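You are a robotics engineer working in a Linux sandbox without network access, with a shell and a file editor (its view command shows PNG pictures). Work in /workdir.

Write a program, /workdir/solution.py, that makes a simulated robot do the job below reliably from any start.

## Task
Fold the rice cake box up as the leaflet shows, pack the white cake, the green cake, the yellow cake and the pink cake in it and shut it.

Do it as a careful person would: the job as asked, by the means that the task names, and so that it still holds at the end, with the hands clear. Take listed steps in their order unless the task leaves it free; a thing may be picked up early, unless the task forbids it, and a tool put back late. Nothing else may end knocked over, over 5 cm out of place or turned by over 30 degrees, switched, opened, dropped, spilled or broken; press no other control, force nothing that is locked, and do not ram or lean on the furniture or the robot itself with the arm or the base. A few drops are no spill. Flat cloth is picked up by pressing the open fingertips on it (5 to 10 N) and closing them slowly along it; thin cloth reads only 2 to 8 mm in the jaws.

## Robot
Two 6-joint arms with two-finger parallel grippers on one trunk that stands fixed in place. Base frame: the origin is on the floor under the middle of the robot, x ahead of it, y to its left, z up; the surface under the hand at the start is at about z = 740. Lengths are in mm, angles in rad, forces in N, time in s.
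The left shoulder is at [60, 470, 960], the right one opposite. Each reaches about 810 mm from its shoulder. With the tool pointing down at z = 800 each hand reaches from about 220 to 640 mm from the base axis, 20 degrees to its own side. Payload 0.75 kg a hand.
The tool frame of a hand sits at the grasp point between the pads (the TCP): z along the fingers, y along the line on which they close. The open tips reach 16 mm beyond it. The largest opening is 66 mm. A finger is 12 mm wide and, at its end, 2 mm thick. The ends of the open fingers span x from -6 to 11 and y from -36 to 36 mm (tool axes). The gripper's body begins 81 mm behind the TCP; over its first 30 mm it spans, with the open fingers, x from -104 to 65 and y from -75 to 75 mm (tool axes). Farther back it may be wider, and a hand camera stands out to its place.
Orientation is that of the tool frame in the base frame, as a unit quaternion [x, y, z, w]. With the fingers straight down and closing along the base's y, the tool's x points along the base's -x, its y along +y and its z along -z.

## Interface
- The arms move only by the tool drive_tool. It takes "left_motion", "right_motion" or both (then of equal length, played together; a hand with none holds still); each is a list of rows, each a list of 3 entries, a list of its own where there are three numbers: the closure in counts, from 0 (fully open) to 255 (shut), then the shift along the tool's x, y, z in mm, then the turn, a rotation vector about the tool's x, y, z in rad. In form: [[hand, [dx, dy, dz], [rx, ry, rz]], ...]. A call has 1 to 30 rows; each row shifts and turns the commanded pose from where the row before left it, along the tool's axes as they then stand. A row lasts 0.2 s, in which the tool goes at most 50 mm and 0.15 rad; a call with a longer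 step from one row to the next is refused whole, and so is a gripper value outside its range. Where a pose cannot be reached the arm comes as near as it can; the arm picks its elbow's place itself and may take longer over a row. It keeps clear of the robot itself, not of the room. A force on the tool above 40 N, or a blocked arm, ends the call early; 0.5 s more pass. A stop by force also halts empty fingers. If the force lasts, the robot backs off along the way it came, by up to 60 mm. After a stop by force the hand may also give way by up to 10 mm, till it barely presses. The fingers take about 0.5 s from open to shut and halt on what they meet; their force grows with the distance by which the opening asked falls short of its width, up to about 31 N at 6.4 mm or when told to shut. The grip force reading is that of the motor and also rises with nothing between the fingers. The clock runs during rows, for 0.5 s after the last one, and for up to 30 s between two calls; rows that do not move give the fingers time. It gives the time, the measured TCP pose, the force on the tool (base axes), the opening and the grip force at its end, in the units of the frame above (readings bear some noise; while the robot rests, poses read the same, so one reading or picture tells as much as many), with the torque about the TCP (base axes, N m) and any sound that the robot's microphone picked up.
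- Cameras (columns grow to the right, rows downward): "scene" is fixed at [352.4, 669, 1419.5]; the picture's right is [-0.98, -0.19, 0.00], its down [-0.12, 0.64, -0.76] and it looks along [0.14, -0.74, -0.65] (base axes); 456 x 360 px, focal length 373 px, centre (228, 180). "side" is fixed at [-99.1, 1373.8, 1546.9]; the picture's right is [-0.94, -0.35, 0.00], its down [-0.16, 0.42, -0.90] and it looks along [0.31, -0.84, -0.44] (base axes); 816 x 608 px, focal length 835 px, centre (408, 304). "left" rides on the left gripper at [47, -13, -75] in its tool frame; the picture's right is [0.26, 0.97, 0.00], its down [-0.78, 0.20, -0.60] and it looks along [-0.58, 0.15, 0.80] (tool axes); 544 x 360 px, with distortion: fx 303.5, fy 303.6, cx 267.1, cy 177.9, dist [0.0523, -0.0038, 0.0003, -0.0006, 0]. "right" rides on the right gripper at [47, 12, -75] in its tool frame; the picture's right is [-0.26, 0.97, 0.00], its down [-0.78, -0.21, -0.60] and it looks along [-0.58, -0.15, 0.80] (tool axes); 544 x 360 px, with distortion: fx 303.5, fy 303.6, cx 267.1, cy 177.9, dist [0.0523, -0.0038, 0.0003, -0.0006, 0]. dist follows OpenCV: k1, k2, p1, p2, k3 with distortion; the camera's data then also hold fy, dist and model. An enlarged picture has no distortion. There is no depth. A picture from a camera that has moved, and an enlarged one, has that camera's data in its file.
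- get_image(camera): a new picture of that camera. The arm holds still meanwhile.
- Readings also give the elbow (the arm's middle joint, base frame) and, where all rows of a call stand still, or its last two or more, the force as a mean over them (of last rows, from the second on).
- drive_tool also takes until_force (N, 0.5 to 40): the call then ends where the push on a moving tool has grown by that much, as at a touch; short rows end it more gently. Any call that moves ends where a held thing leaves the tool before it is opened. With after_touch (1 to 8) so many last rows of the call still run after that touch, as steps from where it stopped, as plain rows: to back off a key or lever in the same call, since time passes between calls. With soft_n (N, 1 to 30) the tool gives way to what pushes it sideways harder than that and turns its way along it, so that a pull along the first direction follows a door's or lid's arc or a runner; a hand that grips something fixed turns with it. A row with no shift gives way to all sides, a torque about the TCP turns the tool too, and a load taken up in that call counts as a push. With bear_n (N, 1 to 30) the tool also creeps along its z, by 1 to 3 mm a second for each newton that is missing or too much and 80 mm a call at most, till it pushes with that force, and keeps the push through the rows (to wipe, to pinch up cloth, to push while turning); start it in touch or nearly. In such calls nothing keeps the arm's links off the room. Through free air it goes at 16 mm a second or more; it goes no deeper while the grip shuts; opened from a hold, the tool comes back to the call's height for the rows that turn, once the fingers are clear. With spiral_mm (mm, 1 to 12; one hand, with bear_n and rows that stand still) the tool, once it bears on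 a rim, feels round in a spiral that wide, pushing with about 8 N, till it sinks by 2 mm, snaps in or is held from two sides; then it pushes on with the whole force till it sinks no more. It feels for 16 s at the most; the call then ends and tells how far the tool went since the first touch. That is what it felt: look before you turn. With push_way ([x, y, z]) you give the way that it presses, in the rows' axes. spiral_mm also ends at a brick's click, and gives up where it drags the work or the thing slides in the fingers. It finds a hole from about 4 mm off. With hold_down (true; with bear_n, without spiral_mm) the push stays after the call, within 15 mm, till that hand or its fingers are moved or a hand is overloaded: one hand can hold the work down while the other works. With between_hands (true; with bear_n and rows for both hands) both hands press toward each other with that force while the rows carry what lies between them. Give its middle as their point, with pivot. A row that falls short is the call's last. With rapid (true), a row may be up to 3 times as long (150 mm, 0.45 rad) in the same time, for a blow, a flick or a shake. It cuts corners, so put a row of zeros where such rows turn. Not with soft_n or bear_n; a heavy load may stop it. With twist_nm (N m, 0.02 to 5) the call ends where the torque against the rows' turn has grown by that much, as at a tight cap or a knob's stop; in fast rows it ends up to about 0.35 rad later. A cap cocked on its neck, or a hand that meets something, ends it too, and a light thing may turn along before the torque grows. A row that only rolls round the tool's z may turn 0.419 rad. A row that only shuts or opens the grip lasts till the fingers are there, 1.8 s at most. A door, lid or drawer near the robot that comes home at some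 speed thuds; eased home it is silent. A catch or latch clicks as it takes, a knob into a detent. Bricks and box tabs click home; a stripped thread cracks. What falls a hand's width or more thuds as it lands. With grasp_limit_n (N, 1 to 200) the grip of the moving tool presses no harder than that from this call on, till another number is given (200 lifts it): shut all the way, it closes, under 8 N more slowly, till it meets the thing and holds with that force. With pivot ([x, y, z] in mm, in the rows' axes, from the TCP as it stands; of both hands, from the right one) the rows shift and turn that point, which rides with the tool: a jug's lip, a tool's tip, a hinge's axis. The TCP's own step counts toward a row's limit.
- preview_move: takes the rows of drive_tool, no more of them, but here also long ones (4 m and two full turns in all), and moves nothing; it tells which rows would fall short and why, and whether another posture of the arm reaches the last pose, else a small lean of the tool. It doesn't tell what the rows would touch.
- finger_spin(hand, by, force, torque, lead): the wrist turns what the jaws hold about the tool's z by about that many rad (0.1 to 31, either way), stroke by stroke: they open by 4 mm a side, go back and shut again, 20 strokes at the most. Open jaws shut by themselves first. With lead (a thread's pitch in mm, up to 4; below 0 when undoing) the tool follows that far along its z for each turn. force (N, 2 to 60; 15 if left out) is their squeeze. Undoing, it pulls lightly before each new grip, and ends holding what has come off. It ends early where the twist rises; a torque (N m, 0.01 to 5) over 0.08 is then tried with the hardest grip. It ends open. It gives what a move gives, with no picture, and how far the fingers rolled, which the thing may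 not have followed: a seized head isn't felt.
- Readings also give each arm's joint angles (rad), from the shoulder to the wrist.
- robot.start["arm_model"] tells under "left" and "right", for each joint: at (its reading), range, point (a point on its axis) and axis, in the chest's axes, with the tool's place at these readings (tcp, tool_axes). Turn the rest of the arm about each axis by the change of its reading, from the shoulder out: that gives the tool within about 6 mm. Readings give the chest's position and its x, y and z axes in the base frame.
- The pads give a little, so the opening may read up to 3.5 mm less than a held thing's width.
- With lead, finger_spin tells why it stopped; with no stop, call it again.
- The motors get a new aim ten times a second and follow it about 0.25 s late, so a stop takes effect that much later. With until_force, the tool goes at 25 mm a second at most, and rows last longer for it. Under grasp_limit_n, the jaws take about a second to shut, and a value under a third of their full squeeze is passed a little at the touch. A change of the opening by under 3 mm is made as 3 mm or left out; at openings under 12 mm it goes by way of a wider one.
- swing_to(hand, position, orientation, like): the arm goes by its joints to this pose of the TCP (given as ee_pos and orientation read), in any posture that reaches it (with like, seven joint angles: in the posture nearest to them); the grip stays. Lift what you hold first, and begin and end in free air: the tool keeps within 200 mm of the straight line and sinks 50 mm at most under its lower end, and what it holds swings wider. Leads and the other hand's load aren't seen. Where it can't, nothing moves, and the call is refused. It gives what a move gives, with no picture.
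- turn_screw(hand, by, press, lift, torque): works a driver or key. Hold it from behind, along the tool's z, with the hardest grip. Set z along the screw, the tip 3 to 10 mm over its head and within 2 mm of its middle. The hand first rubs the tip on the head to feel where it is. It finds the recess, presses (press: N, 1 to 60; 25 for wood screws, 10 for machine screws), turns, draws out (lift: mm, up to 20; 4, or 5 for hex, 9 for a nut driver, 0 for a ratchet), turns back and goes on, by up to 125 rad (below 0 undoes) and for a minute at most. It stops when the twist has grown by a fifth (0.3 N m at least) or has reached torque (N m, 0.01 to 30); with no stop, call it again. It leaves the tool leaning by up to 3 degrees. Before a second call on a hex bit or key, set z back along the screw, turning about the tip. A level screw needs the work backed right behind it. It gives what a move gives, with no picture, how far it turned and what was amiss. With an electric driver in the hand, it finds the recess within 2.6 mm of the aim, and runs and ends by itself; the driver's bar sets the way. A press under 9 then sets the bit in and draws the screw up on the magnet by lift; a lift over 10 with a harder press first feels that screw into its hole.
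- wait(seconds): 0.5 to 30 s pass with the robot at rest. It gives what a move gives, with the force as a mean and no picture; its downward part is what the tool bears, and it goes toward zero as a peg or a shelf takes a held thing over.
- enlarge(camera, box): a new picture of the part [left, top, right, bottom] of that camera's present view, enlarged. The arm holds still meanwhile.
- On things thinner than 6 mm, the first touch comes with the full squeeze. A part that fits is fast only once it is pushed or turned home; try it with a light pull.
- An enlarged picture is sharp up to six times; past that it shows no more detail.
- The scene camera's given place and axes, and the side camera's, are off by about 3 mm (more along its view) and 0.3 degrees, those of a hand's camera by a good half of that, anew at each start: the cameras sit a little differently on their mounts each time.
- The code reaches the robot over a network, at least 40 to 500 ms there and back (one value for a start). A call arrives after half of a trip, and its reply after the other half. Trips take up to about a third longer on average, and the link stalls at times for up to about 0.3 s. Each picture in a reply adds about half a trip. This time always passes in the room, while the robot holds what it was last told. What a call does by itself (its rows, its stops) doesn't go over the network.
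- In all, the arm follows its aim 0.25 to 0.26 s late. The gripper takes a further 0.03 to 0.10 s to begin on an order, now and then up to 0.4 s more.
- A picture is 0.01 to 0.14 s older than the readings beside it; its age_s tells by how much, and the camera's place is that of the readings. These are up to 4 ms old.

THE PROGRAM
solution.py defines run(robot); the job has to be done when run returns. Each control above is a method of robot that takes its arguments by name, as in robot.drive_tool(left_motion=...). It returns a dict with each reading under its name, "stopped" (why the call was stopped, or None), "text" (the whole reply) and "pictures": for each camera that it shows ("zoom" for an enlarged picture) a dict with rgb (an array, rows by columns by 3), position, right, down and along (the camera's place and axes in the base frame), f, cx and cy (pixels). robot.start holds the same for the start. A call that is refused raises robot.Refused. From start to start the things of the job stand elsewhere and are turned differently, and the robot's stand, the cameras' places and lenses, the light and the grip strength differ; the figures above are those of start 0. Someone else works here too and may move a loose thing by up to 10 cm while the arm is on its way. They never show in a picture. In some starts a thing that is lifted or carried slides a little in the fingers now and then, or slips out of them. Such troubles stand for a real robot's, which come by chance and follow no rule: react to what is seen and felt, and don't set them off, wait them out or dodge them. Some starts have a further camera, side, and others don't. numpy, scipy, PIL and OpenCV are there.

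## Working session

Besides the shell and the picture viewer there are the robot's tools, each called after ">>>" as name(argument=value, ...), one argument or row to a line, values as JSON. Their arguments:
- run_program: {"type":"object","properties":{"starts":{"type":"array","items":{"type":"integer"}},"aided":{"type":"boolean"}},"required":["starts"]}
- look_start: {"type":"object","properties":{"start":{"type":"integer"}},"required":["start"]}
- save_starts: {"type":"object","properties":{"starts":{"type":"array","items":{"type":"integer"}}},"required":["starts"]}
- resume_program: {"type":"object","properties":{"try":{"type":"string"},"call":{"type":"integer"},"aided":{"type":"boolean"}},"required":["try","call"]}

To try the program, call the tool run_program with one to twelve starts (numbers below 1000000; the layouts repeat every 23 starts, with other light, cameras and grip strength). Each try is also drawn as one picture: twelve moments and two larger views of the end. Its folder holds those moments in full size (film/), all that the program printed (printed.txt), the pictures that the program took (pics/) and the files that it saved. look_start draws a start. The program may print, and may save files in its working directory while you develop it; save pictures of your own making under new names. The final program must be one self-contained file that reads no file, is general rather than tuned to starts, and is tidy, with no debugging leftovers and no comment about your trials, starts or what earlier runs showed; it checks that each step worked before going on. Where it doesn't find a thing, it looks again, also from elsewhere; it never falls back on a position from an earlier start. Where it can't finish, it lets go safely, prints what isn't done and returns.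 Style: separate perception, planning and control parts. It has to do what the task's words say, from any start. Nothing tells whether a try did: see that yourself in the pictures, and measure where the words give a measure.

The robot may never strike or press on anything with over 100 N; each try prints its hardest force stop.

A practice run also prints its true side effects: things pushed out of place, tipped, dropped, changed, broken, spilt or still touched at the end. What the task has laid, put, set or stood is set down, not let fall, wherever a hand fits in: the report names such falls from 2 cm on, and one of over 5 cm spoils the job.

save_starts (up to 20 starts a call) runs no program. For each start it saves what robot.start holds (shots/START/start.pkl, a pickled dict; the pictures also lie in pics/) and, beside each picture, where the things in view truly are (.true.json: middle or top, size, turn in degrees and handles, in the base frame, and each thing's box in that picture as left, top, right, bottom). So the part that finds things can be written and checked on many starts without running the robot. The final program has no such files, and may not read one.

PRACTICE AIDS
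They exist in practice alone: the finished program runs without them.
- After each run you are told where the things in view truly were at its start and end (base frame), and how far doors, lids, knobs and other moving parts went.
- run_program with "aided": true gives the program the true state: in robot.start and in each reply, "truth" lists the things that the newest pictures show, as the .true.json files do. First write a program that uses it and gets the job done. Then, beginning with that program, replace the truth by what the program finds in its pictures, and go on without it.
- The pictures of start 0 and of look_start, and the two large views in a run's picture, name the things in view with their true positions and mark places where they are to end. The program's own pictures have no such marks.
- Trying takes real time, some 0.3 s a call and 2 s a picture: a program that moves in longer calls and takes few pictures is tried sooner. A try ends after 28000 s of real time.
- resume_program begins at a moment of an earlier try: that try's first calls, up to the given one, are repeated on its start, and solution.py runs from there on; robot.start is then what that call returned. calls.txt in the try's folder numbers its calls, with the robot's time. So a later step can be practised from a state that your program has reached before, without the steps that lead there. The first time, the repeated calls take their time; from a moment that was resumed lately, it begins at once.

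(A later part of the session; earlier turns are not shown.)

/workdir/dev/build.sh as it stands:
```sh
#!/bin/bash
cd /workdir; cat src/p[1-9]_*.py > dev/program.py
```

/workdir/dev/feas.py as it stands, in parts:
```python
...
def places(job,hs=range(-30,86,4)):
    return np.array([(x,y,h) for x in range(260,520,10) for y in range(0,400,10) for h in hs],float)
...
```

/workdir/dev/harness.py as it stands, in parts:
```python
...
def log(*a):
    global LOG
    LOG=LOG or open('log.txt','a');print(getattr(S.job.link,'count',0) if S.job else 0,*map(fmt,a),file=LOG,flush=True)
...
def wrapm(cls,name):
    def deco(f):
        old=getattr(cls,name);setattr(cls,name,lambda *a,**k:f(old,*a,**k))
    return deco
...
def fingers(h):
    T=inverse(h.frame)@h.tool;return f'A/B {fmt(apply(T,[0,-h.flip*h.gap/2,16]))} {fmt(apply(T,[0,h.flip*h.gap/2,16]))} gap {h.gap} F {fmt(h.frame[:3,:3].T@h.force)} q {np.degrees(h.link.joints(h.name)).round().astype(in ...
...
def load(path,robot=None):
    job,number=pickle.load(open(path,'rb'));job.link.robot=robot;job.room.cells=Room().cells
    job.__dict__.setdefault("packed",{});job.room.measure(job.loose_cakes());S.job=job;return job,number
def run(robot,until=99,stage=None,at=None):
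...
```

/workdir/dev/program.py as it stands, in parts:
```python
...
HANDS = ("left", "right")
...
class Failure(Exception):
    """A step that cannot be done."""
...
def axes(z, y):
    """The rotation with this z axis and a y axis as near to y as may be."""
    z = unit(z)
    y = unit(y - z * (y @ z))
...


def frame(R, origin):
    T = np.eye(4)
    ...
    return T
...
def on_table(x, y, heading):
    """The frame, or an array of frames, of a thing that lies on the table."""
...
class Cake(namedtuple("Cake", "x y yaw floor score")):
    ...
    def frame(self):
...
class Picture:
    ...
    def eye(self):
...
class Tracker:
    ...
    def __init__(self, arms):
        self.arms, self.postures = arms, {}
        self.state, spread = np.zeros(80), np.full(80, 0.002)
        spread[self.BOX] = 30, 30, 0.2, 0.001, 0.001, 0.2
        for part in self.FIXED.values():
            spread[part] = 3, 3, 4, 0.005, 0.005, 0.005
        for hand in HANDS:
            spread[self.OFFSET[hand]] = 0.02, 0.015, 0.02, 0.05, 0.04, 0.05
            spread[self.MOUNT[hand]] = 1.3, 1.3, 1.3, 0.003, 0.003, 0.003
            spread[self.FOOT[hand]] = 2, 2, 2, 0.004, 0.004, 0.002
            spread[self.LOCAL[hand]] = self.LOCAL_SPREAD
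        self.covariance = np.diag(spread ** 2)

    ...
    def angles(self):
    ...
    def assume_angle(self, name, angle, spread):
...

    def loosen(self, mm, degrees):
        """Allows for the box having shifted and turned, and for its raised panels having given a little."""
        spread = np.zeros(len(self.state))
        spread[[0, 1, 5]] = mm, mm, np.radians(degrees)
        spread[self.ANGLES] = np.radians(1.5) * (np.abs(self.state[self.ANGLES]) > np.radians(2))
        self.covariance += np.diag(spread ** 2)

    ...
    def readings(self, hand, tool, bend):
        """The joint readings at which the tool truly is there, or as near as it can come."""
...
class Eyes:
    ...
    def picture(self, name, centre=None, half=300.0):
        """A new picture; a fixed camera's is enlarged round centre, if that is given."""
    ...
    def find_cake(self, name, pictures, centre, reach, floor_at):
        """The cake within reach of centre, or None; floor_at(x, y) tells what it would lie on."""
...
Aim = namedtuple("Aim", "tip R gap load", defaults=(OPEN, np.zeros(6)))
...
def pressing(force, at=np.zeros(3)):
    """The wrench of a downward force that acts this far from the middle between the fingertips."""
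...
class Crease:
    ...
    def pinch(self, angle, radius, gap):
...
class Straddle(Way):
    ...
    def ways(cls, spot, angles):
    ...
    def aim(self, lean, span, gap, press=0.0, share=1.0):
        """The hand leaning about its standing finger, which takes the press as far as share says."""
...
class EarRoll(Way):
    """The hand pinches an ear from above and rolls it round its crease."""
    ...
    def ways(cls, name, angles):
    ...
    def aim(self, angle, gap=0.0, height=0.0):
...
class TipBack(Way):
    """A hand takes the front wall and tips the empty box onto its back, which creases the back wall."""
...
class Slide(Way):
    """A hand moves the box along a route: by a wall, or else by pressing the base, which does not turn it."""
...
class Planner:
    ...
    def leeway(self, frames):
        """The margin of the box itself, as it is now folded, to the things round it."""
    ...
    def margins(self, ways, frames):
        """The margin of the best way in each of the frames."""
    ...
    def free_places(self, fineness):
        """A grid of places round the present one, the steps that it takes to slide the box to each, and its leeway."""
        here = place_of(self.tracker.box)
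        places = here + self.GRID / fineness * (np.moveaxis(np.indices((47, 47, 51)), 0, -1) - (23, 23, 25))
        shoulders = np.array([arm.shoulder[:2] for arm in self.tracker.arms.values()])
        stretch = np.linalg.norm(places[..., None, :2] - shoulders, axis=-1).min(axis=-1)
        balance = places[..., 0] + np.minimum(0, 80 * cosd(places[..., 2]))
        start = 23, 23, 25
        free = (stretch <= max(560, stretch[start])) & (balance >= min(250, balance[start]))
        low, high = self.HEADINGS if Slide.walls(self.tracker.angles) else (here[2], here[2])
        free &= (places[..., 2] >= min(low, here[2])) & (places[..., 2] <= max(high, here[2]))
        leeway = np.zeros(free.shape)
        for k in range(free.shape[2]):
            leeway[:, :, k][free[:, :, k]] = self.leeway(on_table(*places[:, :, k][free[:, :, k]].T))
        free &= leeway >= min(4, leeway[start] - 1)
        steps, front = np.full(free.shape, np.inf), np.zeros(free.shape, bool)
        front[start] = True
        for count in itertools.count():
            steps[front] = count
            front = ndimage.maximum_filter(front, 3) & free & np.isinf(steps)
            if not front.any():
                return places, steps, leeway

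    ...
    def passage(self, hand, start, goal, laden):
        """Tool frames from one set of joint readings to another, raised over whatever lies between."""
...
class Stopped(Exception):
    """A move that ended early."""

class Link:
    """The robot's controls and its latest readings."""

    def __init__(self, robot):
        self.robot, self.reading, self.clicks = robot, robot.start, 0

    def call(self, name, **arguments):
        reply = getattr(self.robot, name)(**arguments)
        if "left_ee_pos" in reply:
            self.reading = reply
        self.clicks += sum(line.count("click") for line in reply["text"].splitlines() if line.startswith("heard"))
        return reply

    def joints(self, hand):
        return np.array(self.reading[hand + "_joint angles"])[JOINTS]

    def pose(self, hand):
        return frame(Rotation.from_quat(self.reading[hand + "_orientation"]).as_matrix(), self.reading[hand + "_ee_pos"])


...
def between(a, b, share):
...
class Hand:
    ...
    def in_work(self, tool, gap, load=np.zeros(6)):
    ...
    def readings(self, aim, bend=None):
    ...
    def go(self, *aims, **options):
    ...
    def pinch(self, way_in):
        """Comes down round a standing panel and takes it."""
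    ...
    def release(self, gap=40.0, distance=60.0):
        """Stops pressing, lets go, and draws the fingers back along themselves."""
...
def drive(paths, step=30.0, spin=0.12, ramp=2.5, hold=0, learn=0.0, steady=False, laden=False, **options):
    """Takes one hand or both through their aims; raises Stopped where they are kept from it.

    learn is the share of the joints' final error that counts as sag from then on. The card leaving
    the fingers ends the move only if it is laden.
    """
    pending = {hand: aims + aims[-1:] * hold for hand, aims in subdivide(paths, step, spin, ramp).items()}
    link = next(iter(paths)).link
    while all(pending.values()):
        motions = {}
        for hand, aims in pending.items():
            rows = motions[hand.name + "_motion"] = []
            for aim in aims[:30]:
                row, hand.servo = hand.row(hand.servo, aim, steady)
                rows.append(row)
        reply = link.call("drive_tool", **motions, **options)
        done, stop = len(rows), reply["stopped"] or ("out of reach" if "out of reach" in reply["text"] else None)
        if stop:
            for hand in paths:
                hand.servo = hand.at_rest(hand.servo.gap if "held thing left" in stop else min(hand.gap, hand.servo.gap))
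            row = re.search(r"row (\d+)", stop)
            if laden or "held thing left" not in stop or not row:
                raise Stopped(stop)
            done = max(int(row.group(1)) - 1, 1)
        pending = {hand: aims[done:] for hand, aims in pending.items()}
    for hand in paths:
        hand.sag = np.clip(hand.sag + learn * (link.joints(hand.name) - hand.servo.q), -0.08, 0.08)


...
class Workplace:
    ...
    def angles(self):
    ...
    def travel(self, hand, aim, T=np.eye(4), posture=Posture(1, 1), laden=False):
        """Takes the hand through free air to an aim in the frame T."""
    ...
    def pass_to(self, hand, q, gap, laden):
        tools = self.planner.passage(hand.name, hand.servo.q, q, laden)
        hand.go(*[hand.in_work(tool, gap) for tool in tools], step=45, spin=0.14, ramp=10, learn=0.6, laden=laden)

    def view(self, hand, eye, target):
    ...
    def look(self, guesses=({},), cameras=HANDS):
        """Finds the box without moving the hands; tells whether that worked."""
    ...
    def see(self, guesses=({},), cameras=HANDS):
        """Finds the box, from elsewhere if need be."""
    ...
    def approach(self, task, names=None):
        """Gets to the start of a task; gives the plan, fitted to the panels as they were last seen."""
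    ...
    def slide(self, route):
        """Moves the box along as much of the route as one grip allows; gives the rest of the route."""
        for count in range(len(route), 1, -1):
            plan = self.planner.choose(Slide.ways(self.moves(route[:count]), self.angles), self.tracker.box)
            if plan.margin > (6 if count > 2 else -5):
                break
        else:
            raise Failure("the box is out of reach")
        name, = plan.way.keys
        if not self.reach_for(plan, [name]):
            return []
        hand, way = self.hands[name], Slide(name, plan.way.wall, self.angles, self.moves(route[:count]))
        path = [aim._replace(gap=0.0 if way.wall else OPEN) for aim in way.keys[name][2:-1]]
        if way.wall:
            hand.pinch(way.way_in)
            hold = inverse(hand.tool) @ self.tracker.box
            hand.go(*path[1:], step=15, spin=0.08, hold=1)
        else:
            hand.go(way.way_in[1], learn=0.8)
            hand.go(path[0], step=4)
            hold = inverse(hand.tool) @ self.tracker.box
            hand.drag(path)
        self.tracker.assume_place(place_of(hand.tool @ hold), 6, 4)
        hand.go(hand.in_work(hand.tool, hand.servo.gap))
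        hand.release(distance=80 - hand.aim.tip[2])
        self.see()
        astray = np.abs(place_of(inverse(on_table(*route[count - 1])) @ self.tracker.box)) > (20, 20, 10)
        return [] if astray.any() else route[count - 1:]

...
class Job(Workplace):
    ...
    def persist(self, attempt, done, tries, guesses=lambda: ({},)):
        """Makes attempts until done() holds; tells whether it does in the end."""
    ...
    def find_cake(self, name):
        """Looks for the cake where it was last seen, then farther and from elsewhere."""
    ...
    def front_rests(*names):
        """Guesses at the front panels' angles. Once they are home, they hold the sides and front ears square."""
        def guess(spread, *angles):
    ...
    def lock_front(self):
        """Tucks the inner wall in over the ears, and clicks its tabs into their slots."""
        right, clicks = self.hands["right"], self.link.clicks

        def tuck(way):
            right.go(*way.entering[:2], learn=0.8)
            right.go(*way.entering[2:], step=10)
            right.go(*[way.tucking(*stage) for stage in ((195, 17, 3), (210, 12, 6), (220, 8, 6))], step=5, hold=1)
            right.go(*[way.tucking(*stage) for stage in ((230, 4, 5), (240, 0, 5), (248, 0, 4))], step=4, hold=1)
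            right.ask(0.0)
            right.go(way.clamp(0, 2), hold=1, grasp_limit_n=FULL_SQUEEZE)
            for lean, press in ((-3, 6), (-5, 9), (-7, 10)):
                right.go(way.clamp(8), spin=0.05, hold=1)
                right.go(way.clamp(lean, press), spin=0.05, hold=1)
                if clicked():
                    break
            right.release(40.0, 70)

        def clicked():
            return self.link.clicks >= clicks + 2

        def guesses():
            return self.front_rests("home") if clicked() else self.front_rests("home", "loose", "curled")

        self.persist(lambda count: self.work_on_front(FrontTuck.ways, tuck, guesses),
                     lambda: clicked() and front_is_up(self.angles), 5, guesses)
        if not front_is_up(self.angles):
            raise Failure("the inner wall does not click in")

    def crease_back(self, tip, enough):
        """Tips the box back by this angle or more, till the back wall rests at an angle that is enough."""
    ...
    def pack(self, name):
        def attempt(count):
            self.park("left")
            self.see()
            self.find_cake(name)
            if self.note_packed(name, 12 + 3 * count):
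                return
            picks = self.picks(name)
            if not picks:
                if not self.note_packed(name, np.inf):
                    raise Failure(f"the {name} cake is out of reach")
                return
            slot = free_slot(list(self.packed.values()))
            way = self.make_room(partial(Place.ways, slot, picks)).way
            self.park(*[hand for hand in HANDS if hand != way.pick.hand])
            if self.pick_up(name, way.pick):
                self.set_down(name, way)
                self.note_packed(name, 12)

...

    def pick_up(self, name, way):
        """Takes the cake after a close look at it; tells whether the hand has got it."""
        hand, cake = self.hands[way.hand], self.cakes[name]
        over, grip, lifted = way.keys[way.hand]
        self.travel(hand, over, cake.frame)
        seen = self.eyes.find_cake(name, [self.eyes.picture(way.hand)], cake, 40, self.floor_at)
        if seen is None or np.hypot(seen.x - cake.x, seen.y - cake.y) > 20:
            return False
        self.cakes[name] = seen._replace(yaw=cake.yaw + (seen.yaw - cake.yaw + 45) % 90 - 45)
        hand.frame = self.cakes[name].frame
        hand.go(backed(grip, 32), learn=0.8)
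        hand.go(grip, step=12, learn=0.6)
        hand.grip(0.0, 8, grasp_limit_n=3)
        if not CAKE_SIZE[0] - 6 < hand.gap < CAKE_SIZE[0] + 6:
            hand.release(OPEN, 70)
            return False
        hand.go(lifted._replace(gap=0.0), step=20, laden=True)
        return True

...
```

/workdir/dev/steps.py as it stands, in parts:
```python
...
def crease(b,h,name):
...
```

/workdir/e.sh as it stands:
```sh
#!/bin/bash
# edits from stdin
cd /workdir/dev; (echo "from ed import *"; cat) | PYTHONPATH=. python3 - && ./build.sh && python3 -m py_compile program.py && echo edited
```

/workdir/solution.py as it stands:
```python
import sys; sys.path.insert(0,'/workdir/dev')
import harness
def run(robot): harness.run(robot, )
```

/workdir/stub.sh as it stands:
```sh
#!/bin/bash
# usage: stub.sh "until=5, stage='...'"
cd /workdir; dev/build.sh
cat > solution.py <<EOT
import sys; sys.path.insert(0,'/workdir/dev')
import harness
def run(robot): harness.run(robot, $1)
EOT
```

```bash
cd /workdir; cp -r src src_ctx13; tail -12 runs/083_start56/log.txt | cut -c1-260; sed -n '/^class Eyes/,$p' src/p2_perception.py; cat dev/dryrun.py | head -80; cat dev/drysum.sh
```

```text
0 ===== 0 finding the blank t=0 cpu=0
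0 look SCSI 570/585 [404 296 25.0]
5 look lSC 364/420 [404 296 25.0] err[-1.0 1.0 0.0]
9 look lSC 412/430 [403 296 25.0] err[-2.0 1.0 0.0]
12 look lSC 428/454 [403 296 25.0] err[-2.0 1.0 0.0]
17 look lSC 331/356 [403 296 25.0] err[-2.0 1.0 0.0]
21 look lSC 362/408 [403 296 25.0] err[-2.0 1.0 0.0]
22   >> left hand out of reach, approached as far as the arm can: row 19 (row 19: the arm would meet the robot's body; short by 10.0 mm and 0.122 rad)
22 GIVEN UP out of reach
class Eyes:
    """Takes pictures and finds the box and the cakes in them."""

    def __init__(self, link, tracker):
        self.link, self.tracker = link, tracker
        start = link.reading["pictures"]
        self.fixed = {name: Picture(name, start[name]) for name in Tracker.FIXED if name in start}
        self.mounts = {hand: inverse(tracker.arms[hand].forward(link.joints(hand))) @ Picture(hand, start[hand]).pose
                       for hand in HANDS}
        self.table = {}

    def picture(self, name, centre=None, half=300.0):
        """A new picture; a fixed camera's is enlarged round centre, if that is given."""
        if name in self.fixed and centre is not None:
            whole = self.fixed[name]
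            depth = max((centre - whole.eye) @ whole.pose[:3, 2], 1)
            extent = whole.size * min(0.5, whole.focal[0] * half / depth / whole.size[0])
            middle = np.clip(whole.project(centre), extent, whole.size - extent)
            box = [int(round(v)) for v in (*(middle - extent), *(middle + extent))]
            picture = Picture(name, self.link.call("enlarge", camera=name, box=box)["pictures"]["zoom"])
        else:
            picture = Picture(name, self.link.call("get_image", camera=name)["pictures"][name])
        if name in HANDS:
            picture.q = self.link.joints(name)
            self.tracker.note_posture(name, picture.q)
        self.tracker.place(picture)
        return picture

    def pictures(self, names, half=300.0):
        centre = edge_points(self.tracker.frames).mean(axis=0)
        return [self.picture(name, centre, half) for name in names]

    def track(self, pictures, guesses=({},)):
        """Follows the box into these pictures; tells whether it was found."""
        if not self.tracker.update(pictures, guesses):
            return False
        for picture in pictures:
            colour = table_colour(picture, self.tracker.frames)
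            if colour is not None:
                self.table.setdefault(picture.name, []).append(colour)
        return True

    def search(self, pictures, centre, reach, headings, guesses=({},)):
        """Finds the box anew; tells whether it was found."""
        before = place_of(self.tracker.box)
        angles = {**self.tracker.angles, **{name: angle for name, (angle, _) in guesses[0].items()}}
        self.tracker.assume_place(search_box(pictures, angles, centre, reach, headings), 6, 2)
        found = self.track(pictures, guesses)
        if not found:
            self.tracker.assume_place(before, 10, 4)
        return found

    def views(self, pictures):
        """The pictures whose camera's table colour is known, each with that colour."""
        for picture in pictures:
            self.tracker.place(picture)
        return [(p, np.median(self.table[p.name], axis=0)) for p in pictures if p.name in self.table]

    def find_cake(self, name, pictures, centre, reach, floor_at):
        """The cake within reach of centre, or None; floor_at(x, y) tells what it would lie on."""
        views, centre = self.views(pictures), vec(*centre[:2])
        cake = search_cake(views, name, centre, floor_at(*centre), reach, 3.0, (0, 30, 60))
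        for reach, step, yaws in ((24, 2.0, np.arange(-45, 45, 9)), (6, 1.0, np.arange(-9, 10, 3))):
            cake = search_cake(views, name, vec(*cake[:2]), floor_at(*cake[:2]), reach, step, cake.yaw + yaws)
        return cake if cake.score > 0.5 else None
"""kinematic stand-in for the robot: checks the program's logic and the planner"""
from harness import *
from t_perc import truth
import program as P
class Fake:
    class Refused(Exception): pass
    def __init__(s,st):
        s.start=st;s.r={k:v for k,v in st.items() if k!='pictures'};s.rows=0
        s.arms={h:Arm(st['arm_model'][h],np.array(st['chest position'])) for h in HANDS}
        s.T={h:s.arms[h].forward(np.array(st[h+'_joint angles'])[JOINTS]) for h in HANDS}
    def set(s,h,T,bend=None):
        q0=np.array(s.r[h+'_joint angles'])[JOINTS];q=wrap(s.arms[h].solve(T[:3,3],T[:3,:3],bend or np.sign(q0[4]))[0]);s.T[h]=T
        if bend is None and np.abs(q-q0).max()>.45: log('!! jump',h,np.degrees(q0),np.degrees(q))
        s.r[h+'_joint angles']=np.insert(q,2,0);s.r[h+'_ee_pos']=T[:3,3];s.r[h+'_orientation']=Rotation.from_matrix(T[:3,:3]).as_quat()
    def drive_tool(s,**k):
        for h in HANDS:
            for g,d,r in k.get(h+'_motion',[]):
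                s.set(h,s.T[h]@nudge(np.r_[d,r]));s.r[h+'_finger_gap']=49. if k.get('grasp_limit_n')==3 else 66*(1-g/255);s.r[h+'_grip_force']=7.
        n=max(len(k.get(h+'_motion',[])) for h in HANDS);s.r['time_s']+=.2*n+.8;s.r['stopped']=None;s.r['text']='';return dict(s.r)
    def swing_to(s,hand,position,orientation,like):
        s.set(hand,frame(Rotation.from_quat(orientation).as_matrix(),position),np.sign(like[5]));return dict(s.r)
def mock(job,T):
    def track(pictures,guesses=({},)):
        for n,(a,sp) in guesses[0].items(): job.tracker.assume_angle(n,a,1)
        return True
    job.eyes.track=track;job.eyes.picture=lambda *a,**k:None
    def find(name,pictures,centre,reach,floor_at):
        if job.inside(*centre[:2]): return Cake(*centre[:2],0,743,1)
        t=T[name+' cake'];return Cake(*t['centre'][:2],t['yaw'],752,1)
    job.eyes.find_cake=find
if __name__=='__main__':
    P.Stroke.fold=lambda s,t:t;P.STIFFNESS=P.STIFFNESS*1e6;P.FRICTION=P.FRICTION*0
    os.makedirs('/workdir/t/dry',exist_ok=True);os.chdir('/workdir/t/dry');open('log.txt','w')
    for a in sys.argv[1:]:
        if a.isdigit():
            n=int(a);st=pickle.load(open(f'/workdir/shots/{n}/start.pkl','rb'));T=truth(n);robot=Fake(st);job=S.job=Job(robot)
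            pics=list(job.eyes.fixed.values());job.eyes.search(pics,vec(400,100),270,np.arange(-40,90,5))
            for h in HANDS:
                p=Picture(h,st['pictures'][h],job.link.joints(h));job.eyes.track([p]);pics.append(p)
            mock(job,T);job.cakes={c:job.eyes.find_cake(c,0,(0,0),0,0) for c in CAKES}
            job.room.carve(job.eyes.views(pics),job.tracker.frames,list(job.cakes.values()));room_picture(job);job.park(*HANDS)
            log('tour',[len(job.planner.tour(h,job.eyes.mounts[h],job.hands[h].servo.q,40)) for h in HANDS])
        else:
            job,_=load(glob.glob(f'/workdir/runs/{a}/stage01*')[0]);r=job.link.reading;robot=Fake.__new__(Fake);robot.r=dict(r);robot.arms=job.tracker.arms
            robot.T={h:job.hands[h].servo.command for h in HANDS};job.link.robot=robot
            for h in job.hands.values(): h.sag*=0
            mock(job,{c+' cake':dict(centre=k[:2],yaw=k.yaw) for c,k in job.cakes.items()})
        steps=job.steps();log('#####',a,place_of(job.tracker.box))
        for number,(what,step,_) in list(enumerate(steps))[1:]:
            job.agenda=[task for _,_,task in steps[number:] if task];log('=',what)
            try: step()
            except Failure as e: log('FAIL',e);break
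        log('t',robot.r['time_s'])
        pickle.dump((job.tracker,job.room.heights),open(f'/tmp/end_{a}.pkl','wb'))
#!/bin/bash
sed 's/^[0-9]* //' /workdir/t/dry/log.txt | awk '/####/{printf "\n%s",$0;n=0;next} /^=/{n++;next} /^route/{printf " |%d %s %s %s",n,$6,$7,$8;next} /FAIL/{printf " %d %s",n,$0} /jump/{printf " J%d",n} /^reach/{split($3,a,"=");if(a[2]<8)printf " m%d:%s%s",n,substr($2,1,2),a[2]}' | sed 's/\.[0-9]//g' | cut -c1-330; echo
```

```bash
cd /workdir; ./e.sh <<'E'
# A: hinges that are held fast
sub(p2,"""        self.arms, self.postures = arms, {}
""","""        self.arms, self.postures, self.fast = arms, {}, set()
""")
sub(p2,"""        spread[self.ANGLES] = np.radians(1.5) * (np.abs(self.state[self.ANGLES]) > np.radians(2))
""","""        spread[self.ANGLES] = np.radians([1.5 * (abs(a) > 2 and name not in self.fast) for name, a in self.angles.items()])
""")
sub(p2,"""    def loosen(self, mm, degrees):""","""    def make_fast(self, guess):
        \"\"\"Takes these hinges to stay as they are from now on.\"\"\"
        for name, (angle, spread) in guess.items():
            self.assume_angle(name, angle, spread / 3)
        self.fast = set(guess)

    def loosen(self, mm, degrees):""")
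sub(p5,"""            raise Failure("the inner wall does not click in")
""","""            raise Failure("the inner wall does not click in")
        self.tracker.make_fast(*self.front_rests("home"))
""")
# C
sub(p4,"""class Link:""","""class OutOfReach(Stopped):
    \"\"\"A move that the arm could not follow all the way.\"\"\"


class Link:""")
sub(p4,"""                raise Stopped(stop)""","""                raise Stopped(stop) if reply["stopped"] else OutOfReach(stop)""")
sub(p5,"""        tools = self.planner.passage(hand.name, hand.servo.q, q, laden)
        hand.go(*[hand.in_work(tool, gap) for tool in tools], step=45, spin=0.14, ramp=10, learn=0.6, laden=laden)
""","""        \"\"\"A free move to these joint readings. Where the arm falls short on the way, it goes on from there.\"\"\"
        for _ in range(3):
            aims = [hand.in_work(tool, gap) for tool in self.planner.passage(hand.name, hand.servo.q, q, laden)]
            with suppress(OutOfReach):
                return hand.go(*aims, step=45, spin=0.14, ramp=10, learn=0.6, laden=laden)
""")
# B
sub(p3,"""        free &= leeway >= min(4, leeway[start] - 1)
""","""        free &= leeway >= min(4, leeway[start] - 1)
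        grip = np.zeros(free.shape)
        grip[free] = self.margins(Slide.ways(np.eye(4)[None], self.tracker.angles), on_table(*places[free].T))
        free &= grip >= min(4, grip[start] - 1)
""")
sub(p5,"""        else:
            raise Failure("the box is out of reach")
        name, = plan.way.keys""","""        else:
            return []
        name, = plan.way.keys""")
# D
sub(p5,"""            if self.pick_up(name, way.pick):""","""            if self.pick_up(name, way.pick, trusting=count >= 2):""")
sub(p5,"""    def pick_up(self, name, way):
        \"\"\"Takes the cake after a close look at it; tells whether the hand has got it.\"\"\"
""","""    def pick_up(self, name, way, trusting):
        \"\"\"Takes the cake after a close look at it; tells whether the hand has got it.

        Glare can spoil the close look; if trusting, the other cameras may confirm the cake's place instead.
        \"\"\"
""")
sub(p5,"""        if seen is None or np.hypot(seen.x""","""        if seen is None and trusting:
            others = [camera for camera in (*HANDS, *self.eyes.fixed) if camera != way.hand]
            near = self.eyes.find_cake(name, [self.eyes.picture(c, cake.frame[:3, 3], 150) for c in others], cake, 40,
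                                       self.floor_at)
            seen = near and np.hypot(near.x - cake.x, near.y - cake.y) < 12 and cake or None
        if seen is None or np.hypot(seen.x""")
E
grep -n "stage20\|cake yellow\|reach\|look" runs/083_start53/log.txt | tail -22 | cut -c1-200
```

```text
edited
232:683 look lr 294/385 [308 126 81] err[-5.0 1.0 0.0] F=93(90) T=92(78) feL=84(90) feR=91(90)
235:687 look lr 293/364 [308 126 81] err[-5.0 1.0 -0.0] F=93(90) T=92(78) feL=84(90)
236:689 cake yellow 1 140 400 -119 y63 f12 s0.94 err -4 0 0 y1 t0
237:693 cake yellow 1 40 none true [403.0, -119.0, 767.0] -28.0 t0
238:696 look lr 442/553 [309 126 81] err[-4.0 1.0 -0.0] T=96(78) beL=80(83) beR=84(85)
239:699 cake yellow 1 140 400 -119 y-27 f12 s0.95 err -4 0 0 y1 t0
240:703 cake yellow 1 40 none true [403.0, -119.0, 767.0] -28.0 t0
241:706 look lr 440/552 [308 126 81] err[-5.0 1.0 -0.0] T=96(78) L=6(3) beL=79(83)
242:709 cake yellow 1 140 400 -119 y-27 f12 s0.94 err -4 0 0 y1 t0
243:713 cake yellow 1 40 none true [403.0, -119.0, 767.0] -28.0 t0
244:716 look lr 435/551 [308 126 81] err[-5.0 1.0 -0.0] T=97(78) L=6(3) feL=81 beL=78(83)
245:719 cake yellow 1 140 400 -119 y-27 f12 s0.94 err -4 0 0 y1 t0
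246:723 cake yellow 1 40 none true [403.0, -119.0, 767.0] -28.0 t0
247:726 look lr 428/548 [308 126 81] err[-5.0 1.0 -0.0] F=91 T=97(78) L=6(3) beL=78(83)
248:729 cake yellow 1 140 400 -119 y-27 f12 s0.94 err -4 0 0 y1 t0
249:733 cake yellow 1 40 none true [403.0, -119.0, 767.0] -28.0 t0
250:736 look lr 437/551 [308 126 81] err[-5.0 1.0 -0.0] T=97(78) L=6(3) beL=77(83)
251:739 cake yellow 1 140 400 -119 y-27 f12 s0.94 err -4 0 0 y1 t0
252:743 cake yellow 1 40 none true [403.0, -119.0, 767.0] -28.0 t0
253:746 look lr 439/554 [308 126 81] err[-5.0 1.0 -0.0] T=98(78) I=95 L=6(3) beL=77(83)
254:749 cake yellow 1 140 400 -119 y-27 f12 s0.94 err -4 0 0 y1 t0
255:753 cake yellow 1 40 none true [403.0, -119.0, 767.0] -28.0 t0
```

```bash
cd /workdir; ./e.sh <<'E'
between(p5,"    def pick_up(self, name, way, trusting):","        self.cakes[name] = seen._replace",'''    def pick_up(self, name, way, trusting):
        """Takes the cake after a close look at it; tells whether the hand has got it.

        Glare can spoil the close look. If trusting, the look taken just before it will then do.
        """
        hand, cake = self.hands[way.hand], self.cakes[name]
        over, grip, lifted = way.keys[way.hand]
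        self.travel(hand, over, cake.frame)
        seen = self.eyes.find_cake(name, [self.eyes.picture(way.hand)], cake, 40, self.floor_at)
        seen = seen or (cake if trusting else None)
        if seen is None or np.hypot(seen.x - cake.x, seen.y - cake.y) > 20:
            return False
''')
# E/F
between(p5,"    def fold_ear(self, name):","    def work_on_front",'''    def roll_ear(self, name):
        way = self.approach(partial(EarRoll.ways, name)).way
        hand = self.hands[next(iter(way.keys))]
        hand.pinch([way.aim(way.angle, 36.0, 28), way.aim(way.angle, 36.0)])
        hand.go(*map(way.rolling, np.linspace(way.angle, way.FOLD, 22)[1:]), spin=0.149, hold=1)
        hand.go(*map(way.rolling, np.linspace(way.FOLD, 92, 9)[1:]), spin=0.149)
        hand.release(30.0, 48)
        self.tracker.loosen(15, 8)
        self.see([{name: (angle, 8)} for angle in (84, 55, way.angle)])

    def fold_ear(self, name, wanted):
        """Rolls an ear in till it rests at the wanted angle. A back ear that stands out would jam the back wall."""
        def guesses():
            return [{name: (angle, 10)} for angle in (self.angles[name], 25, 55, 80)]

        self.persist(lambda count: self.roll_ear(name), lambda: self.angles[name] >= wanted, 4, guesses)
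        if self.angles[name] < 70:
            raise Failure(f"the {name} does not stay in")

''')
sub(p5,"""        ears = [f"{side} {end} ear" for end in ("front", "back") for side in HANDS]
""","""        def ear(name, wanted):
            return f"folding in the {name}", partial(self.fold_ear, name, wanted), partial(EarRoll.ways, name)

""")
sub(p5,"""            *[(f"folding in the {name}", partial(self.fold_ear, name), partial(EarRoll.ways, name)) for name in ears],
""","""            *[ear(f"{side} {end} ear", wanted) for end, wanted in (("front", 77), ("back", 85)) for side in HANDS],
""")
sub(p3,'''    """The hand pinches an ear from above and rolls it round its crease."""

''','''    """The hand pinches an ear from above and rolls it round its crease."""

    FOLD = 164.0

''')
sub(p3,"np.linspace(self.angle, 165, 5)","np.linspace(self.angle, self.FOLD, 5)")
sub(p3,'''        return Aim(self.hinge + 45 * along + height * self.up, axes(-self.up, across), gap)
''','''        return Aim(self.hinge + 45 * along + height * self.up, axes(-self.up, across), gap)

    def rolling(self, angle):
        """Once it is over the base, the ear is pressed down, so that the box does not turn with it."""
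        return self.aim(angle)._replace(load=pressing(np.interp(angle, (95, 125), (0, 5))))
''')
E
sed -i 's/job.__dict__.setdefault("packed",{});/job.__dict__.setdefault("packed",{});job.tracker.__dict__.setdefault("fast",set());/' dev/harness.py
grep -n "=====\|gripped\|look" runs/083_start47/log.txt | sed -n '/ 7 folding/,/ 11 /p' | cut -c1-170; ls runs/083_start47/*.pkl
(cd dev; time python3 dryrun.py 083_start49 083_start55 083_start46 083_start53 071_start35 071_start41; ./drysum.sh)
```

```text
edited
91:258 ===== 7 folding in the left front ear t=448 cpu=28
94:261 look lr 314/398 [355 245 11.7] err[2.0 2.0 -0.0]
95:264 gripped l A/B [4.8 89 25.0] [4.8 91 24.8] gap 1.8 F [4.0 -0.5 4.6] q [19, 15, 132, 18, 30, 23] 32.7
96:270 look lr 324/362 [398 244 17.1] err[3.0 2.0 0.0]
98:274 look lr 286/355 [398 244 17.2] err[3.0 2.0 0.0] feL=-6(-6)
99:277 gripped l A/B [-123 96 28.8] [-123 94 29.0] gap 1.8 F [2.2 -1.0 -1.0] q [36, 7, 145, 15, 24, -138] 33.2
100:283 look lr 336/367,320/366,301/340,336/367,322/366,302/341 [407 263 28.8] err[3.0 1.0 -0.0] feL=77(76)
102:286 look lr 342/368 [407 263 28.8] err[3.0 1.0 -0.0]
103:289 gripped l A/B [-91 48 34] [-90 48 34] gap 1.8 F [0.0 1.1 1.8] q [36, 13, 132, 10, 30, -40] 33.1
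104:295 look lr 337/368,324/366,331/370,339/368,326/366,329/369 [415 272 34] err[3.0 2.0 -0.0] feL=85(85)
105:295 ===== 8 folding in the right front ear t=500 cpu=35
107:298 look lr 322/362 [415 272 34] err[3.0 2.0 -0.0]
108:301 gripped l A/B [-123 -94 31] [-123 -92 31] gap 1.8 F [0.9 -4.7 4.9] q [47, 39, 85, 3, 63, 89] 33.1
109:307 look lr 288/323,269/322,275/320,286/319,268/322,273/322 [426 272 28.5] err[2.0 1.0 -0.0] feR=80(79)
110:307 ===== 9 folding in the left back ear t=520 cpu=37
112:310 look lr 340/362 [426 272 28.5] err[2.0 1.0 -0.0]
113:313 gripped l A/B [123 94 29.7] [123 92 29.9] gap 1.8 F [1.8 -0.1 4.4] q [3, 30, 103, 13, 45, 33] 33.3
114:319 look lr 330/358,306/357,308/362,330/358,306/357,308/360 [416 279 22.1] err[2.0 2.0 0.0] beL=79(79)
115:319 ===== 10 folding in the right back ear t=540 cpu=39
117:322 look lr 344/390 [416 279 22.0] err[2.0 2.0 0.0]
118:325 gripped l A/B [122 -93 29.2] [122 -91 29.4] gap 1.8 F [7.4 -8.1 5.8] q [24, 58, 47, 0, 81, -131] 32.5
119:331 look lr 296/344,278/340,282/336,296/343,279/340,282/336 [405 250 39] err[3.0 2.0 -1.0] beR=78(74)
120:331 ===== 11 raising the front wall t=559 cpu=41
runs/083_start47/stage01_c48_t140.8.pkl
runs/083_start47/stage02_c77_t184.8.pkl
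runs/083_start47/stage03_c93_t213.3.pkl
runs/083_start47/stage04_c146_t298.8.pkl
runs/083_start47/stage05_c174_t332.3.pkl
runs/083_start47/stage06_c190_t357.8.pkl
runs/083_start47/stage07_c258_t447.7.pkl
runs/083_start47/stage08_c295_t499.5.pkl
runs/083_start47/stage09_c307_t520.1.pkl
runs/083_start47/stage10_c319_t539.7.pkl
runs/083_start47/stage11_c331_t558.9.pkl
runs/083_start47/stage12_c367_t620.3.pkl
runs/083_start47/stage13_c407_t684.9.pkl
runs/083_start47/stage14_c431_t719.0.pkl
runs/083_start47/stage15_c483_t792.2.pkl
runs/083_start47/stage16_c546_t884.6.pkl
runs/083_start47/stage17_c596_t952.7.pkl

##### 083_start49 [292 103 -18] |2 [320 117 -18] |5 [390 75 84] |6 [376 103 84] |8 [334 61 66] |11 [390 48 48] |13 [362 34 78] m14:St6 |22 [404 -36 54]
##### 083_start55 [269 147 -17] |1 [339 147 -17] |5 [367 203 6] |11 [381 133 48] |12 [366 119 42] |13 [394 63 84] |14 [338 161 42] |15 [380 49 84] |22 [324 63 72] m22:Cl6
##### 083_start46 [314 113 -23] |5 [398 239 18] |12 [341 57 49] |15 [383 43 85] |22 [383 57 61]
##### 083_start53 [323 150 20] |2 [393 248 20] |11 [407 220 20] |12 [351 108 50] |15 [337 248 44] |17 [322 122 74]
##### 071_start35 [448 267 74] |5 [448 365 32] |11 [392 210 32] m11:Fr7 |12 [350 182 32] m12:Fr7 m12:Fr7 m12:Fr7 m12:Fr7 m12:Fr7 |13 [392 182 74] |14 [420 224 56] |15 [364 280 50] |17 [322 224 74] |18 [294 154 80] |19 [322 168 80] |22 [392 196 50]
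##### 071_start41 [313 279 -13] |1 [369 447 -13] |4 [439 363 34] |11 [383 223 34] |11 [394 212 29] |12 [338 183 35] m12:Fr5 |12 [324 183 41] |13 [338 169 59] |14 [338 197 47] |17 [324 169 71] |22 [380 197 53]

real	1m24.094s
user	1m21.684s
sys	0m2.263s
```

```bash
cd /workdir; ./e.sh <<'E'
between(p5,"    def crease_back(self, tip, enough):","    # ---- packing",'''    def crease_back(self, tip, enough):
        """Tips the box back by this angle or more, till the back wall rests at an angle that is enough."""
        def guesses():
            return [{"back": (back, 6), "lid": (1, 3)} for back in (1.5 * enough, 0.3 * enough, 2.4 * enough)]

        def attempt(count):
            for side in HANDS * (count > 0):
                self.roll_ear(f"{side} back ear")
            way = self.approach(TipBack.ways).way
            hand, angles = self.hands[next(iter(way.keys))], np.linspace(0, min(tip + 8 * count, 97), 15)
            hand.pinch(way.way_in)
            hand.go(*[way.aim(angle, np.interp(angle, (25, 70), (1, 4))) for angle in angles[1:]], hold=2)
            hand.go(*[way.aim(angle, angle / 25) for angle in angles[-2::-1]], spin=0.149, hold=1)
            hand.release()
            self.tracker.loosen(8, 3)
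            self.see(guesses())

        if not self.persist(attempt, lambda: self.angles["back"] >= enough, 4, guesses):
            raise Failure("the back wall does not take a crease")

''')
sub(p5,"partial(self.crease_back, 63, 3)","partial(self.crease_back, 66, 7)")
E
cat >> dev/harness.py <<'E'
@wrapm(Hand,'release')
def _(old,s,*a,**k):
    if getattr(S,'verbose',False): log('  release',s.name[0],fingers(s))
    return old(s,*a,**k)
E
./stub.sh "until=14, stage='083_start47/stage09*'"; grep -h "B=" runs/083_start{46,50,53,54}/log.txt | grep -v "L=[3-9][0-9]" | head -30 | cut -c1-200
```

```text
edited
433 look lr 220/270,220/270,220/270 [361 91 54] err[1.0 -0.0 -0.0] B=12(14) L=3
676 look lr 241/320 [360 33 84] err[-0.0 -2.0 -1.0] F=93(90) T=90(80) B=25(28) feR=97(90)
687 look lr 264/354 [360 34 84] err[-0.0 -1.0 -1.0] F=93(90) T=90(80) B=25(28) feR=97(90)
699 look lr 246/317 [360 34 84] err[-0.0 -1.0 -1.0] F=93(90) T=90(80) B=25(28) feR=97(90)
429 look lr 213/266,213/266,213/266 [417 102 83] err[-0.0 -1.0 0.0] T=81(78) B=9 L=3
441 look lr 234/316 [353 176 48] err[1.0 -0.0 -0.0] T=81(78) B=6(3) L=5 feR=94(90)
457 look lr 214/271,213/270,214/271 [365 107 52] err[-4.0 2.0 -0.0] B=14(15) L=5
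543 look lr 252/354,254/355,207/354 [338 267 44] err[-3.0 2.0 -0.0] T=90 B=11(12) sR=84(89) beR=90(84) wR=35(36)
636 look lr 198/288,188/270,184/286 [309 127 81] err[-5.0 2.0 0.0] T=90(78) B=32(31) feR=94(90) beR=89(85)
463 look lr 168/231,168/231,168/231 [369 64 53] err[2.0 -2.0 0.0] T=81(77) B=14(16) L=4
```

>>> resume_program(
  try="083_start47",
  call=307,
  aided=true,
)

```text
start 47: the program ran to its end; ended at 739 s after 136 calls; force stops 0; side effects: none; picture: runs/084_start47/film.png
truly, at the start (base frame, mm): rice cake box middle [379.0, 185.0, 741.0], turned -81.0 degrees; white cake middle [490.0, -224.0, 767.0], turned 96.0 degrees; rice cake box inside top [380.0, 185.0, 743.0], turned -81.0 degrees; green cake middle [477.0, -129.0, 767.0], turned 104.0 degrees; yellow cake middle [395.0, -237.0, 767.0], turned 92.0 degrees; pink cake middle [381.0, -142.0, 767.0], turned 100.0 degrees; rice cake box front wall middle [274.0, 169.0, 741.0], turned to -0.0 degrees (shut 90.0, open 0.0); rice cake box wall top middle [246.0, 164.0, 741.0], turned to -0.0 degrees (shut 90.0, open 0.0); rice cake box right front ear middle [290.0, 59.0, 741.0], turned to -0.0 degrees (shut 90.0, open 0.0); rice cake box right side middle [396.0, 75.0, 741.0], turned to 0.0 degrees (shut 90.0, open 0.0); rice cake box inner wall middle [219.0, 160.0, 741.0], turned to -0.0 degrees (shut 90.0, open 0.0); rice cake box left front ear middle [255.0, 278.0, 741.0], turned to -0.0 degrees (shut 90.0, open 0.0); rice cake box left side middle [362.0, 295.0, 741.0], turned to 0.0 degrees (shut 90.0, open 0.0); cake board middle [436.0, -183.0, 746.0], turned 98.0 degrees; rice cake box back wall middle [484.0, 202.0, 741.0], turned to -0.0 degrees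 (shut 90.0, open 0.0); rice cake box right back ear middle [500.0, 92.0, 741.0], turned to 0.0 degrees (shut 90.0, open 0.0)
truly, at the end (base frame, mm): rice cake box middle [359.0, 82.0, 741.0], turned -37.0 degrees; white cake middle [490.0, -224.0, 767.0], turned 96.0 degrees; rice cake box inside top [360.0, 83.0, 743.0], turned -37.0 degrees; green cake middle [477.0, -129.0, 767.0], turned 104.0 degrees; yellow cake middle [395.0, -237.0, 767.0], turned 92.0 degrees; pink cake middle [381.0, -142.0, 767.0], turned 100.0 degrees; rice cake box wall top middle [311.0, 20.0, 791.0], turned to 78.9 degrees (shut 90.0, open 0.0); rice cake box inner wall middle [313.0, 23.0, 768.0], turned to 100.1 degrees (shut 90.0, open 0.0); rice cake box front wall middle [309.0, 17.0, 766.0], turned to 89.5 degrees (shut 90.0, open 0.0); rice cake box left front ear middle [265.0, 55.0, 767.0], turned to 89.6 degrees (shut 90.0, open 0.0); rice cake box right front ear middle [357.0, -15.0, 767.0], turned to 89.6 degrees (shut 90.0, open 0.0); rice cake box left side middle [290.0, 135.0, 766.0], turned to 89.0 degrees (shut 90.0, open 0.0); rice cake box right side middle [428.0, 29.0, 766.0], turned to 88.8 degrees (shut 90.0, open 0.0); rice cake box left back ear middle [360.0, 181.0, 766.0], turned to 86.8 degrees (shut 90.0, open 0.0); rice cake box right back ear middle [455.0, 109.0, 767.0], turned to 86.1 degrees (shut 90.0, open 0.0); rice cake box back wall middle [422.0, 165.0, 750.0], turned to 20.0 degrees (shut 90.0, open 0.0)
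truly, parts that move: rice cake box front wall turns from 90 (shut) to 0 (open) degrees: -0 at the start, -0.1 to 91.3 on the way, 89.5 at the end; rice cake box wall top turns from 90 (shut) to 0 (open) degrees: -0 at the start, -0 to 96.8 on the way, 78.9 at the end; rice cake box right front ear turns from 90 (shut) to 0 (open) degrees: -0 at the start, -17.3 to 153.7 on the way, 89.6 at the end; rice cake box right side turns from 90 (shut) to 0 (open) degrees: 0 at the start, 0 to 144.8 on the way, 88.8 at the end; rice cake box inner wall turns from 90 (shut) to 0 (open) degrees: -0 at the start, -0.1 to 106.5 on the way, 100.1 at the end; rice cake box left front ear turns from 90 (shut) to 0 (open) degrees: -0 at the start, -22.4 to 158.5 on the way, 89.6 at the end; rice cake box left side turns from 90 (shut) to 0 (open) degrees: 0 at the start, -0.2 to 145.5 on the way, 89 at the end; rice cake box back wall turns from 90 (shut) to 0 (open) degrees: -0 at the start, -6.1 to 61.3 on the way, 20 at the end
END
```

```bash
cd /workdir; cat runs/084_start47/log.txt | cut -c1-190
```

```text
307 ===== 9 folding in the left back ear t=520 cpu=0
307 reach EarRoll m=22 l-1+1
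310 look lr 340/378 [426 272 28.5] err[2.0 1.0 -0.0] sL=83(82) feL=85(85) beL=-3(-2) sR=85(83) feR=80 beR=-4(-2)
313 gripped l A/B [122 92 29.9] [122 91 30] gap 1.8 F [0.3 1.0 4.3] q [3, 30, 103, 13, 45, 32] 33.0
319 look lr 336/389,308/382,312/386,335/388,308/382,310/382 [418 277 23.4] err[3.0 2.0 -1.0] beL=83(83)
319 reach EarRoll m=22 l-1+1
322 look lr 335/384 [418 277 23.4] err[3.0 2.0 -1.0]
325 gripped l A/B [83 45 34] [81 45 34] gap 1.8 F [3.7 -0.7 5.6] q [12, 29, 103, 11, 46, -48] 33.0
331 look lr 320/384,297/380,322/385,320/383,297/379,320/383 [405 283 16.4] err[3.0 2.0 -1.0]
331 ===== 10 folding in the right back ear t=556 cpu=3
331 reach EarRoll m=22 l-1+1
334 look lr 324/394 [405 282 16.4] err[3.0 1.0 -1.0]
337 gripped l A/B [122 -92 30.0] [122 -91 30] gap 1.8 F [-5.6 3.4 2.7] q [26, 55, 54, 0, 77, -135] 32.9
343 look lr 292/366,274/361,280/358,292/366,274/361,280/358 [394 261 29.3] err[3.0 2.0 -1.0] beR=82(79)
343 reach EarRoll m=22 l-1+1
346 look lr 292/356 [394 261 29.3] err[3.0 2.0 -1.0]
349 gripped l A/B [85 -45 35] [83 -44 35] gap 1.8 F [0.5 0.7 3.2] q [26, 41, 80, 0, 66, -38] 32.8
355 look lr 286/332,260/328,286/332,286/332,260/328,286/332 [394 255 32] err[2.0 2.0 -0.0] beR=88(87)
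355 ===== 11 raising the front wall t=593 cpu=7
355 route [394 255 32] -> [408 213 19.9] 4 1s
355 reach Slide m=22 l+1+1
358 look lr 346/383 [394 254 32] err[2.0 1.0 -0.0] beL=86(86)
361 gripped l A/B [3.1 88 25.3] [3.1 90 25.1] gap 1.8 F [0.2 0.8 1.2] q [21, 16, 131, 12, 30, 50] 32.7
367 look lr 334/377 [415 216 20.2] err[3.0 1.0 0.0]
367 reach FrontCurl m=20 l+1+1 r+1+1
370 look lr 336/372 [415 216 20.1] err[3.0 1.0 0.0]
373 gripped l A/B [3.8 89 26.2] [3.8 91 26.0] gap 1.9 F [-0.1 1.5 4.9] q [23, 21, 120, 12, 36, 41] 33.0
378 look rSC 381/429 [416 215 19.7] err[1.0 2.0 -0.0] sL=90(90)
390 look lrSC 706/800,634/766,594/811,601/790 [418 217 20.8] err[2.0 2.0 -0.0] F=47(47) T=30(29) I=11(13) sL=83(83)
390 ===== 12 locking the inner wall t=653 cpu=12
390 route [418 217 20.8] -> [348 77 51] 11 1s
390 reach Slide m=22 l+1+1
393 look lr 351/396 [418 217 20.8] err[2.0 2.0 -0.0]
396 gripped l A/B [3.8 89 25.2] [3.8 91 25.0] gap 1.8 F [0.6 0.3 2.9] q [23, 22, 119, 12, 36, 41] 32.6
402 look lr 268/324 [352 84 51] err[2.0 2.0 0.0]
402 reach FrontTuck m=14 l+1+1 r+1+1
405 look lr 263/324 [352 83 51] err[2.0 1.0 0.0]
408 gripped l A/B [7.1 89 24.3] [7.1 90 24.1] gap 1.8 F [0.7 5.2 1.2] q [54, 25, 114, 0, 37, 112] 32.9
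413 look rSC 227/360,225/360 [355 75 52] err[2.0 1.0 1.0] tilt2 B=0(2) sL=90(88)
417 STOP stopped in row 5 (right hand): the held thing left the tool; the commanded pose is now the measured one [[1.0, -1.0, 0.0], [4.0, 4.0, 1.0]]
421   >> heard: click, click
431 look lrSC 616/749 [358 80 52] err[2.0 2.0 -0.0] F=89(90) T=81(80) I=99(99) feL=90(90) sR=90 feR=90(90)
431 ===== 13 lifting the lid off the table t=720 cpu=16
431 reach TipBack m=13 l-1+1
434 look lr 206/259 [358 80 52] err[2.0 2.0 -0.0]
437 gripped l A/B [-70 9.9 26.4] [-78 9.9 26.4] gap 8.4 F [-0.3 -1.7 5.3] q [59, 43, 78, 4, 61, 25] 33.0
443 look lr 204/263,204/263,204/263 [360 84 52] err[1.0 2.0 -1.0] B=16(20) L=4
443 END t=739 cpu=17
```

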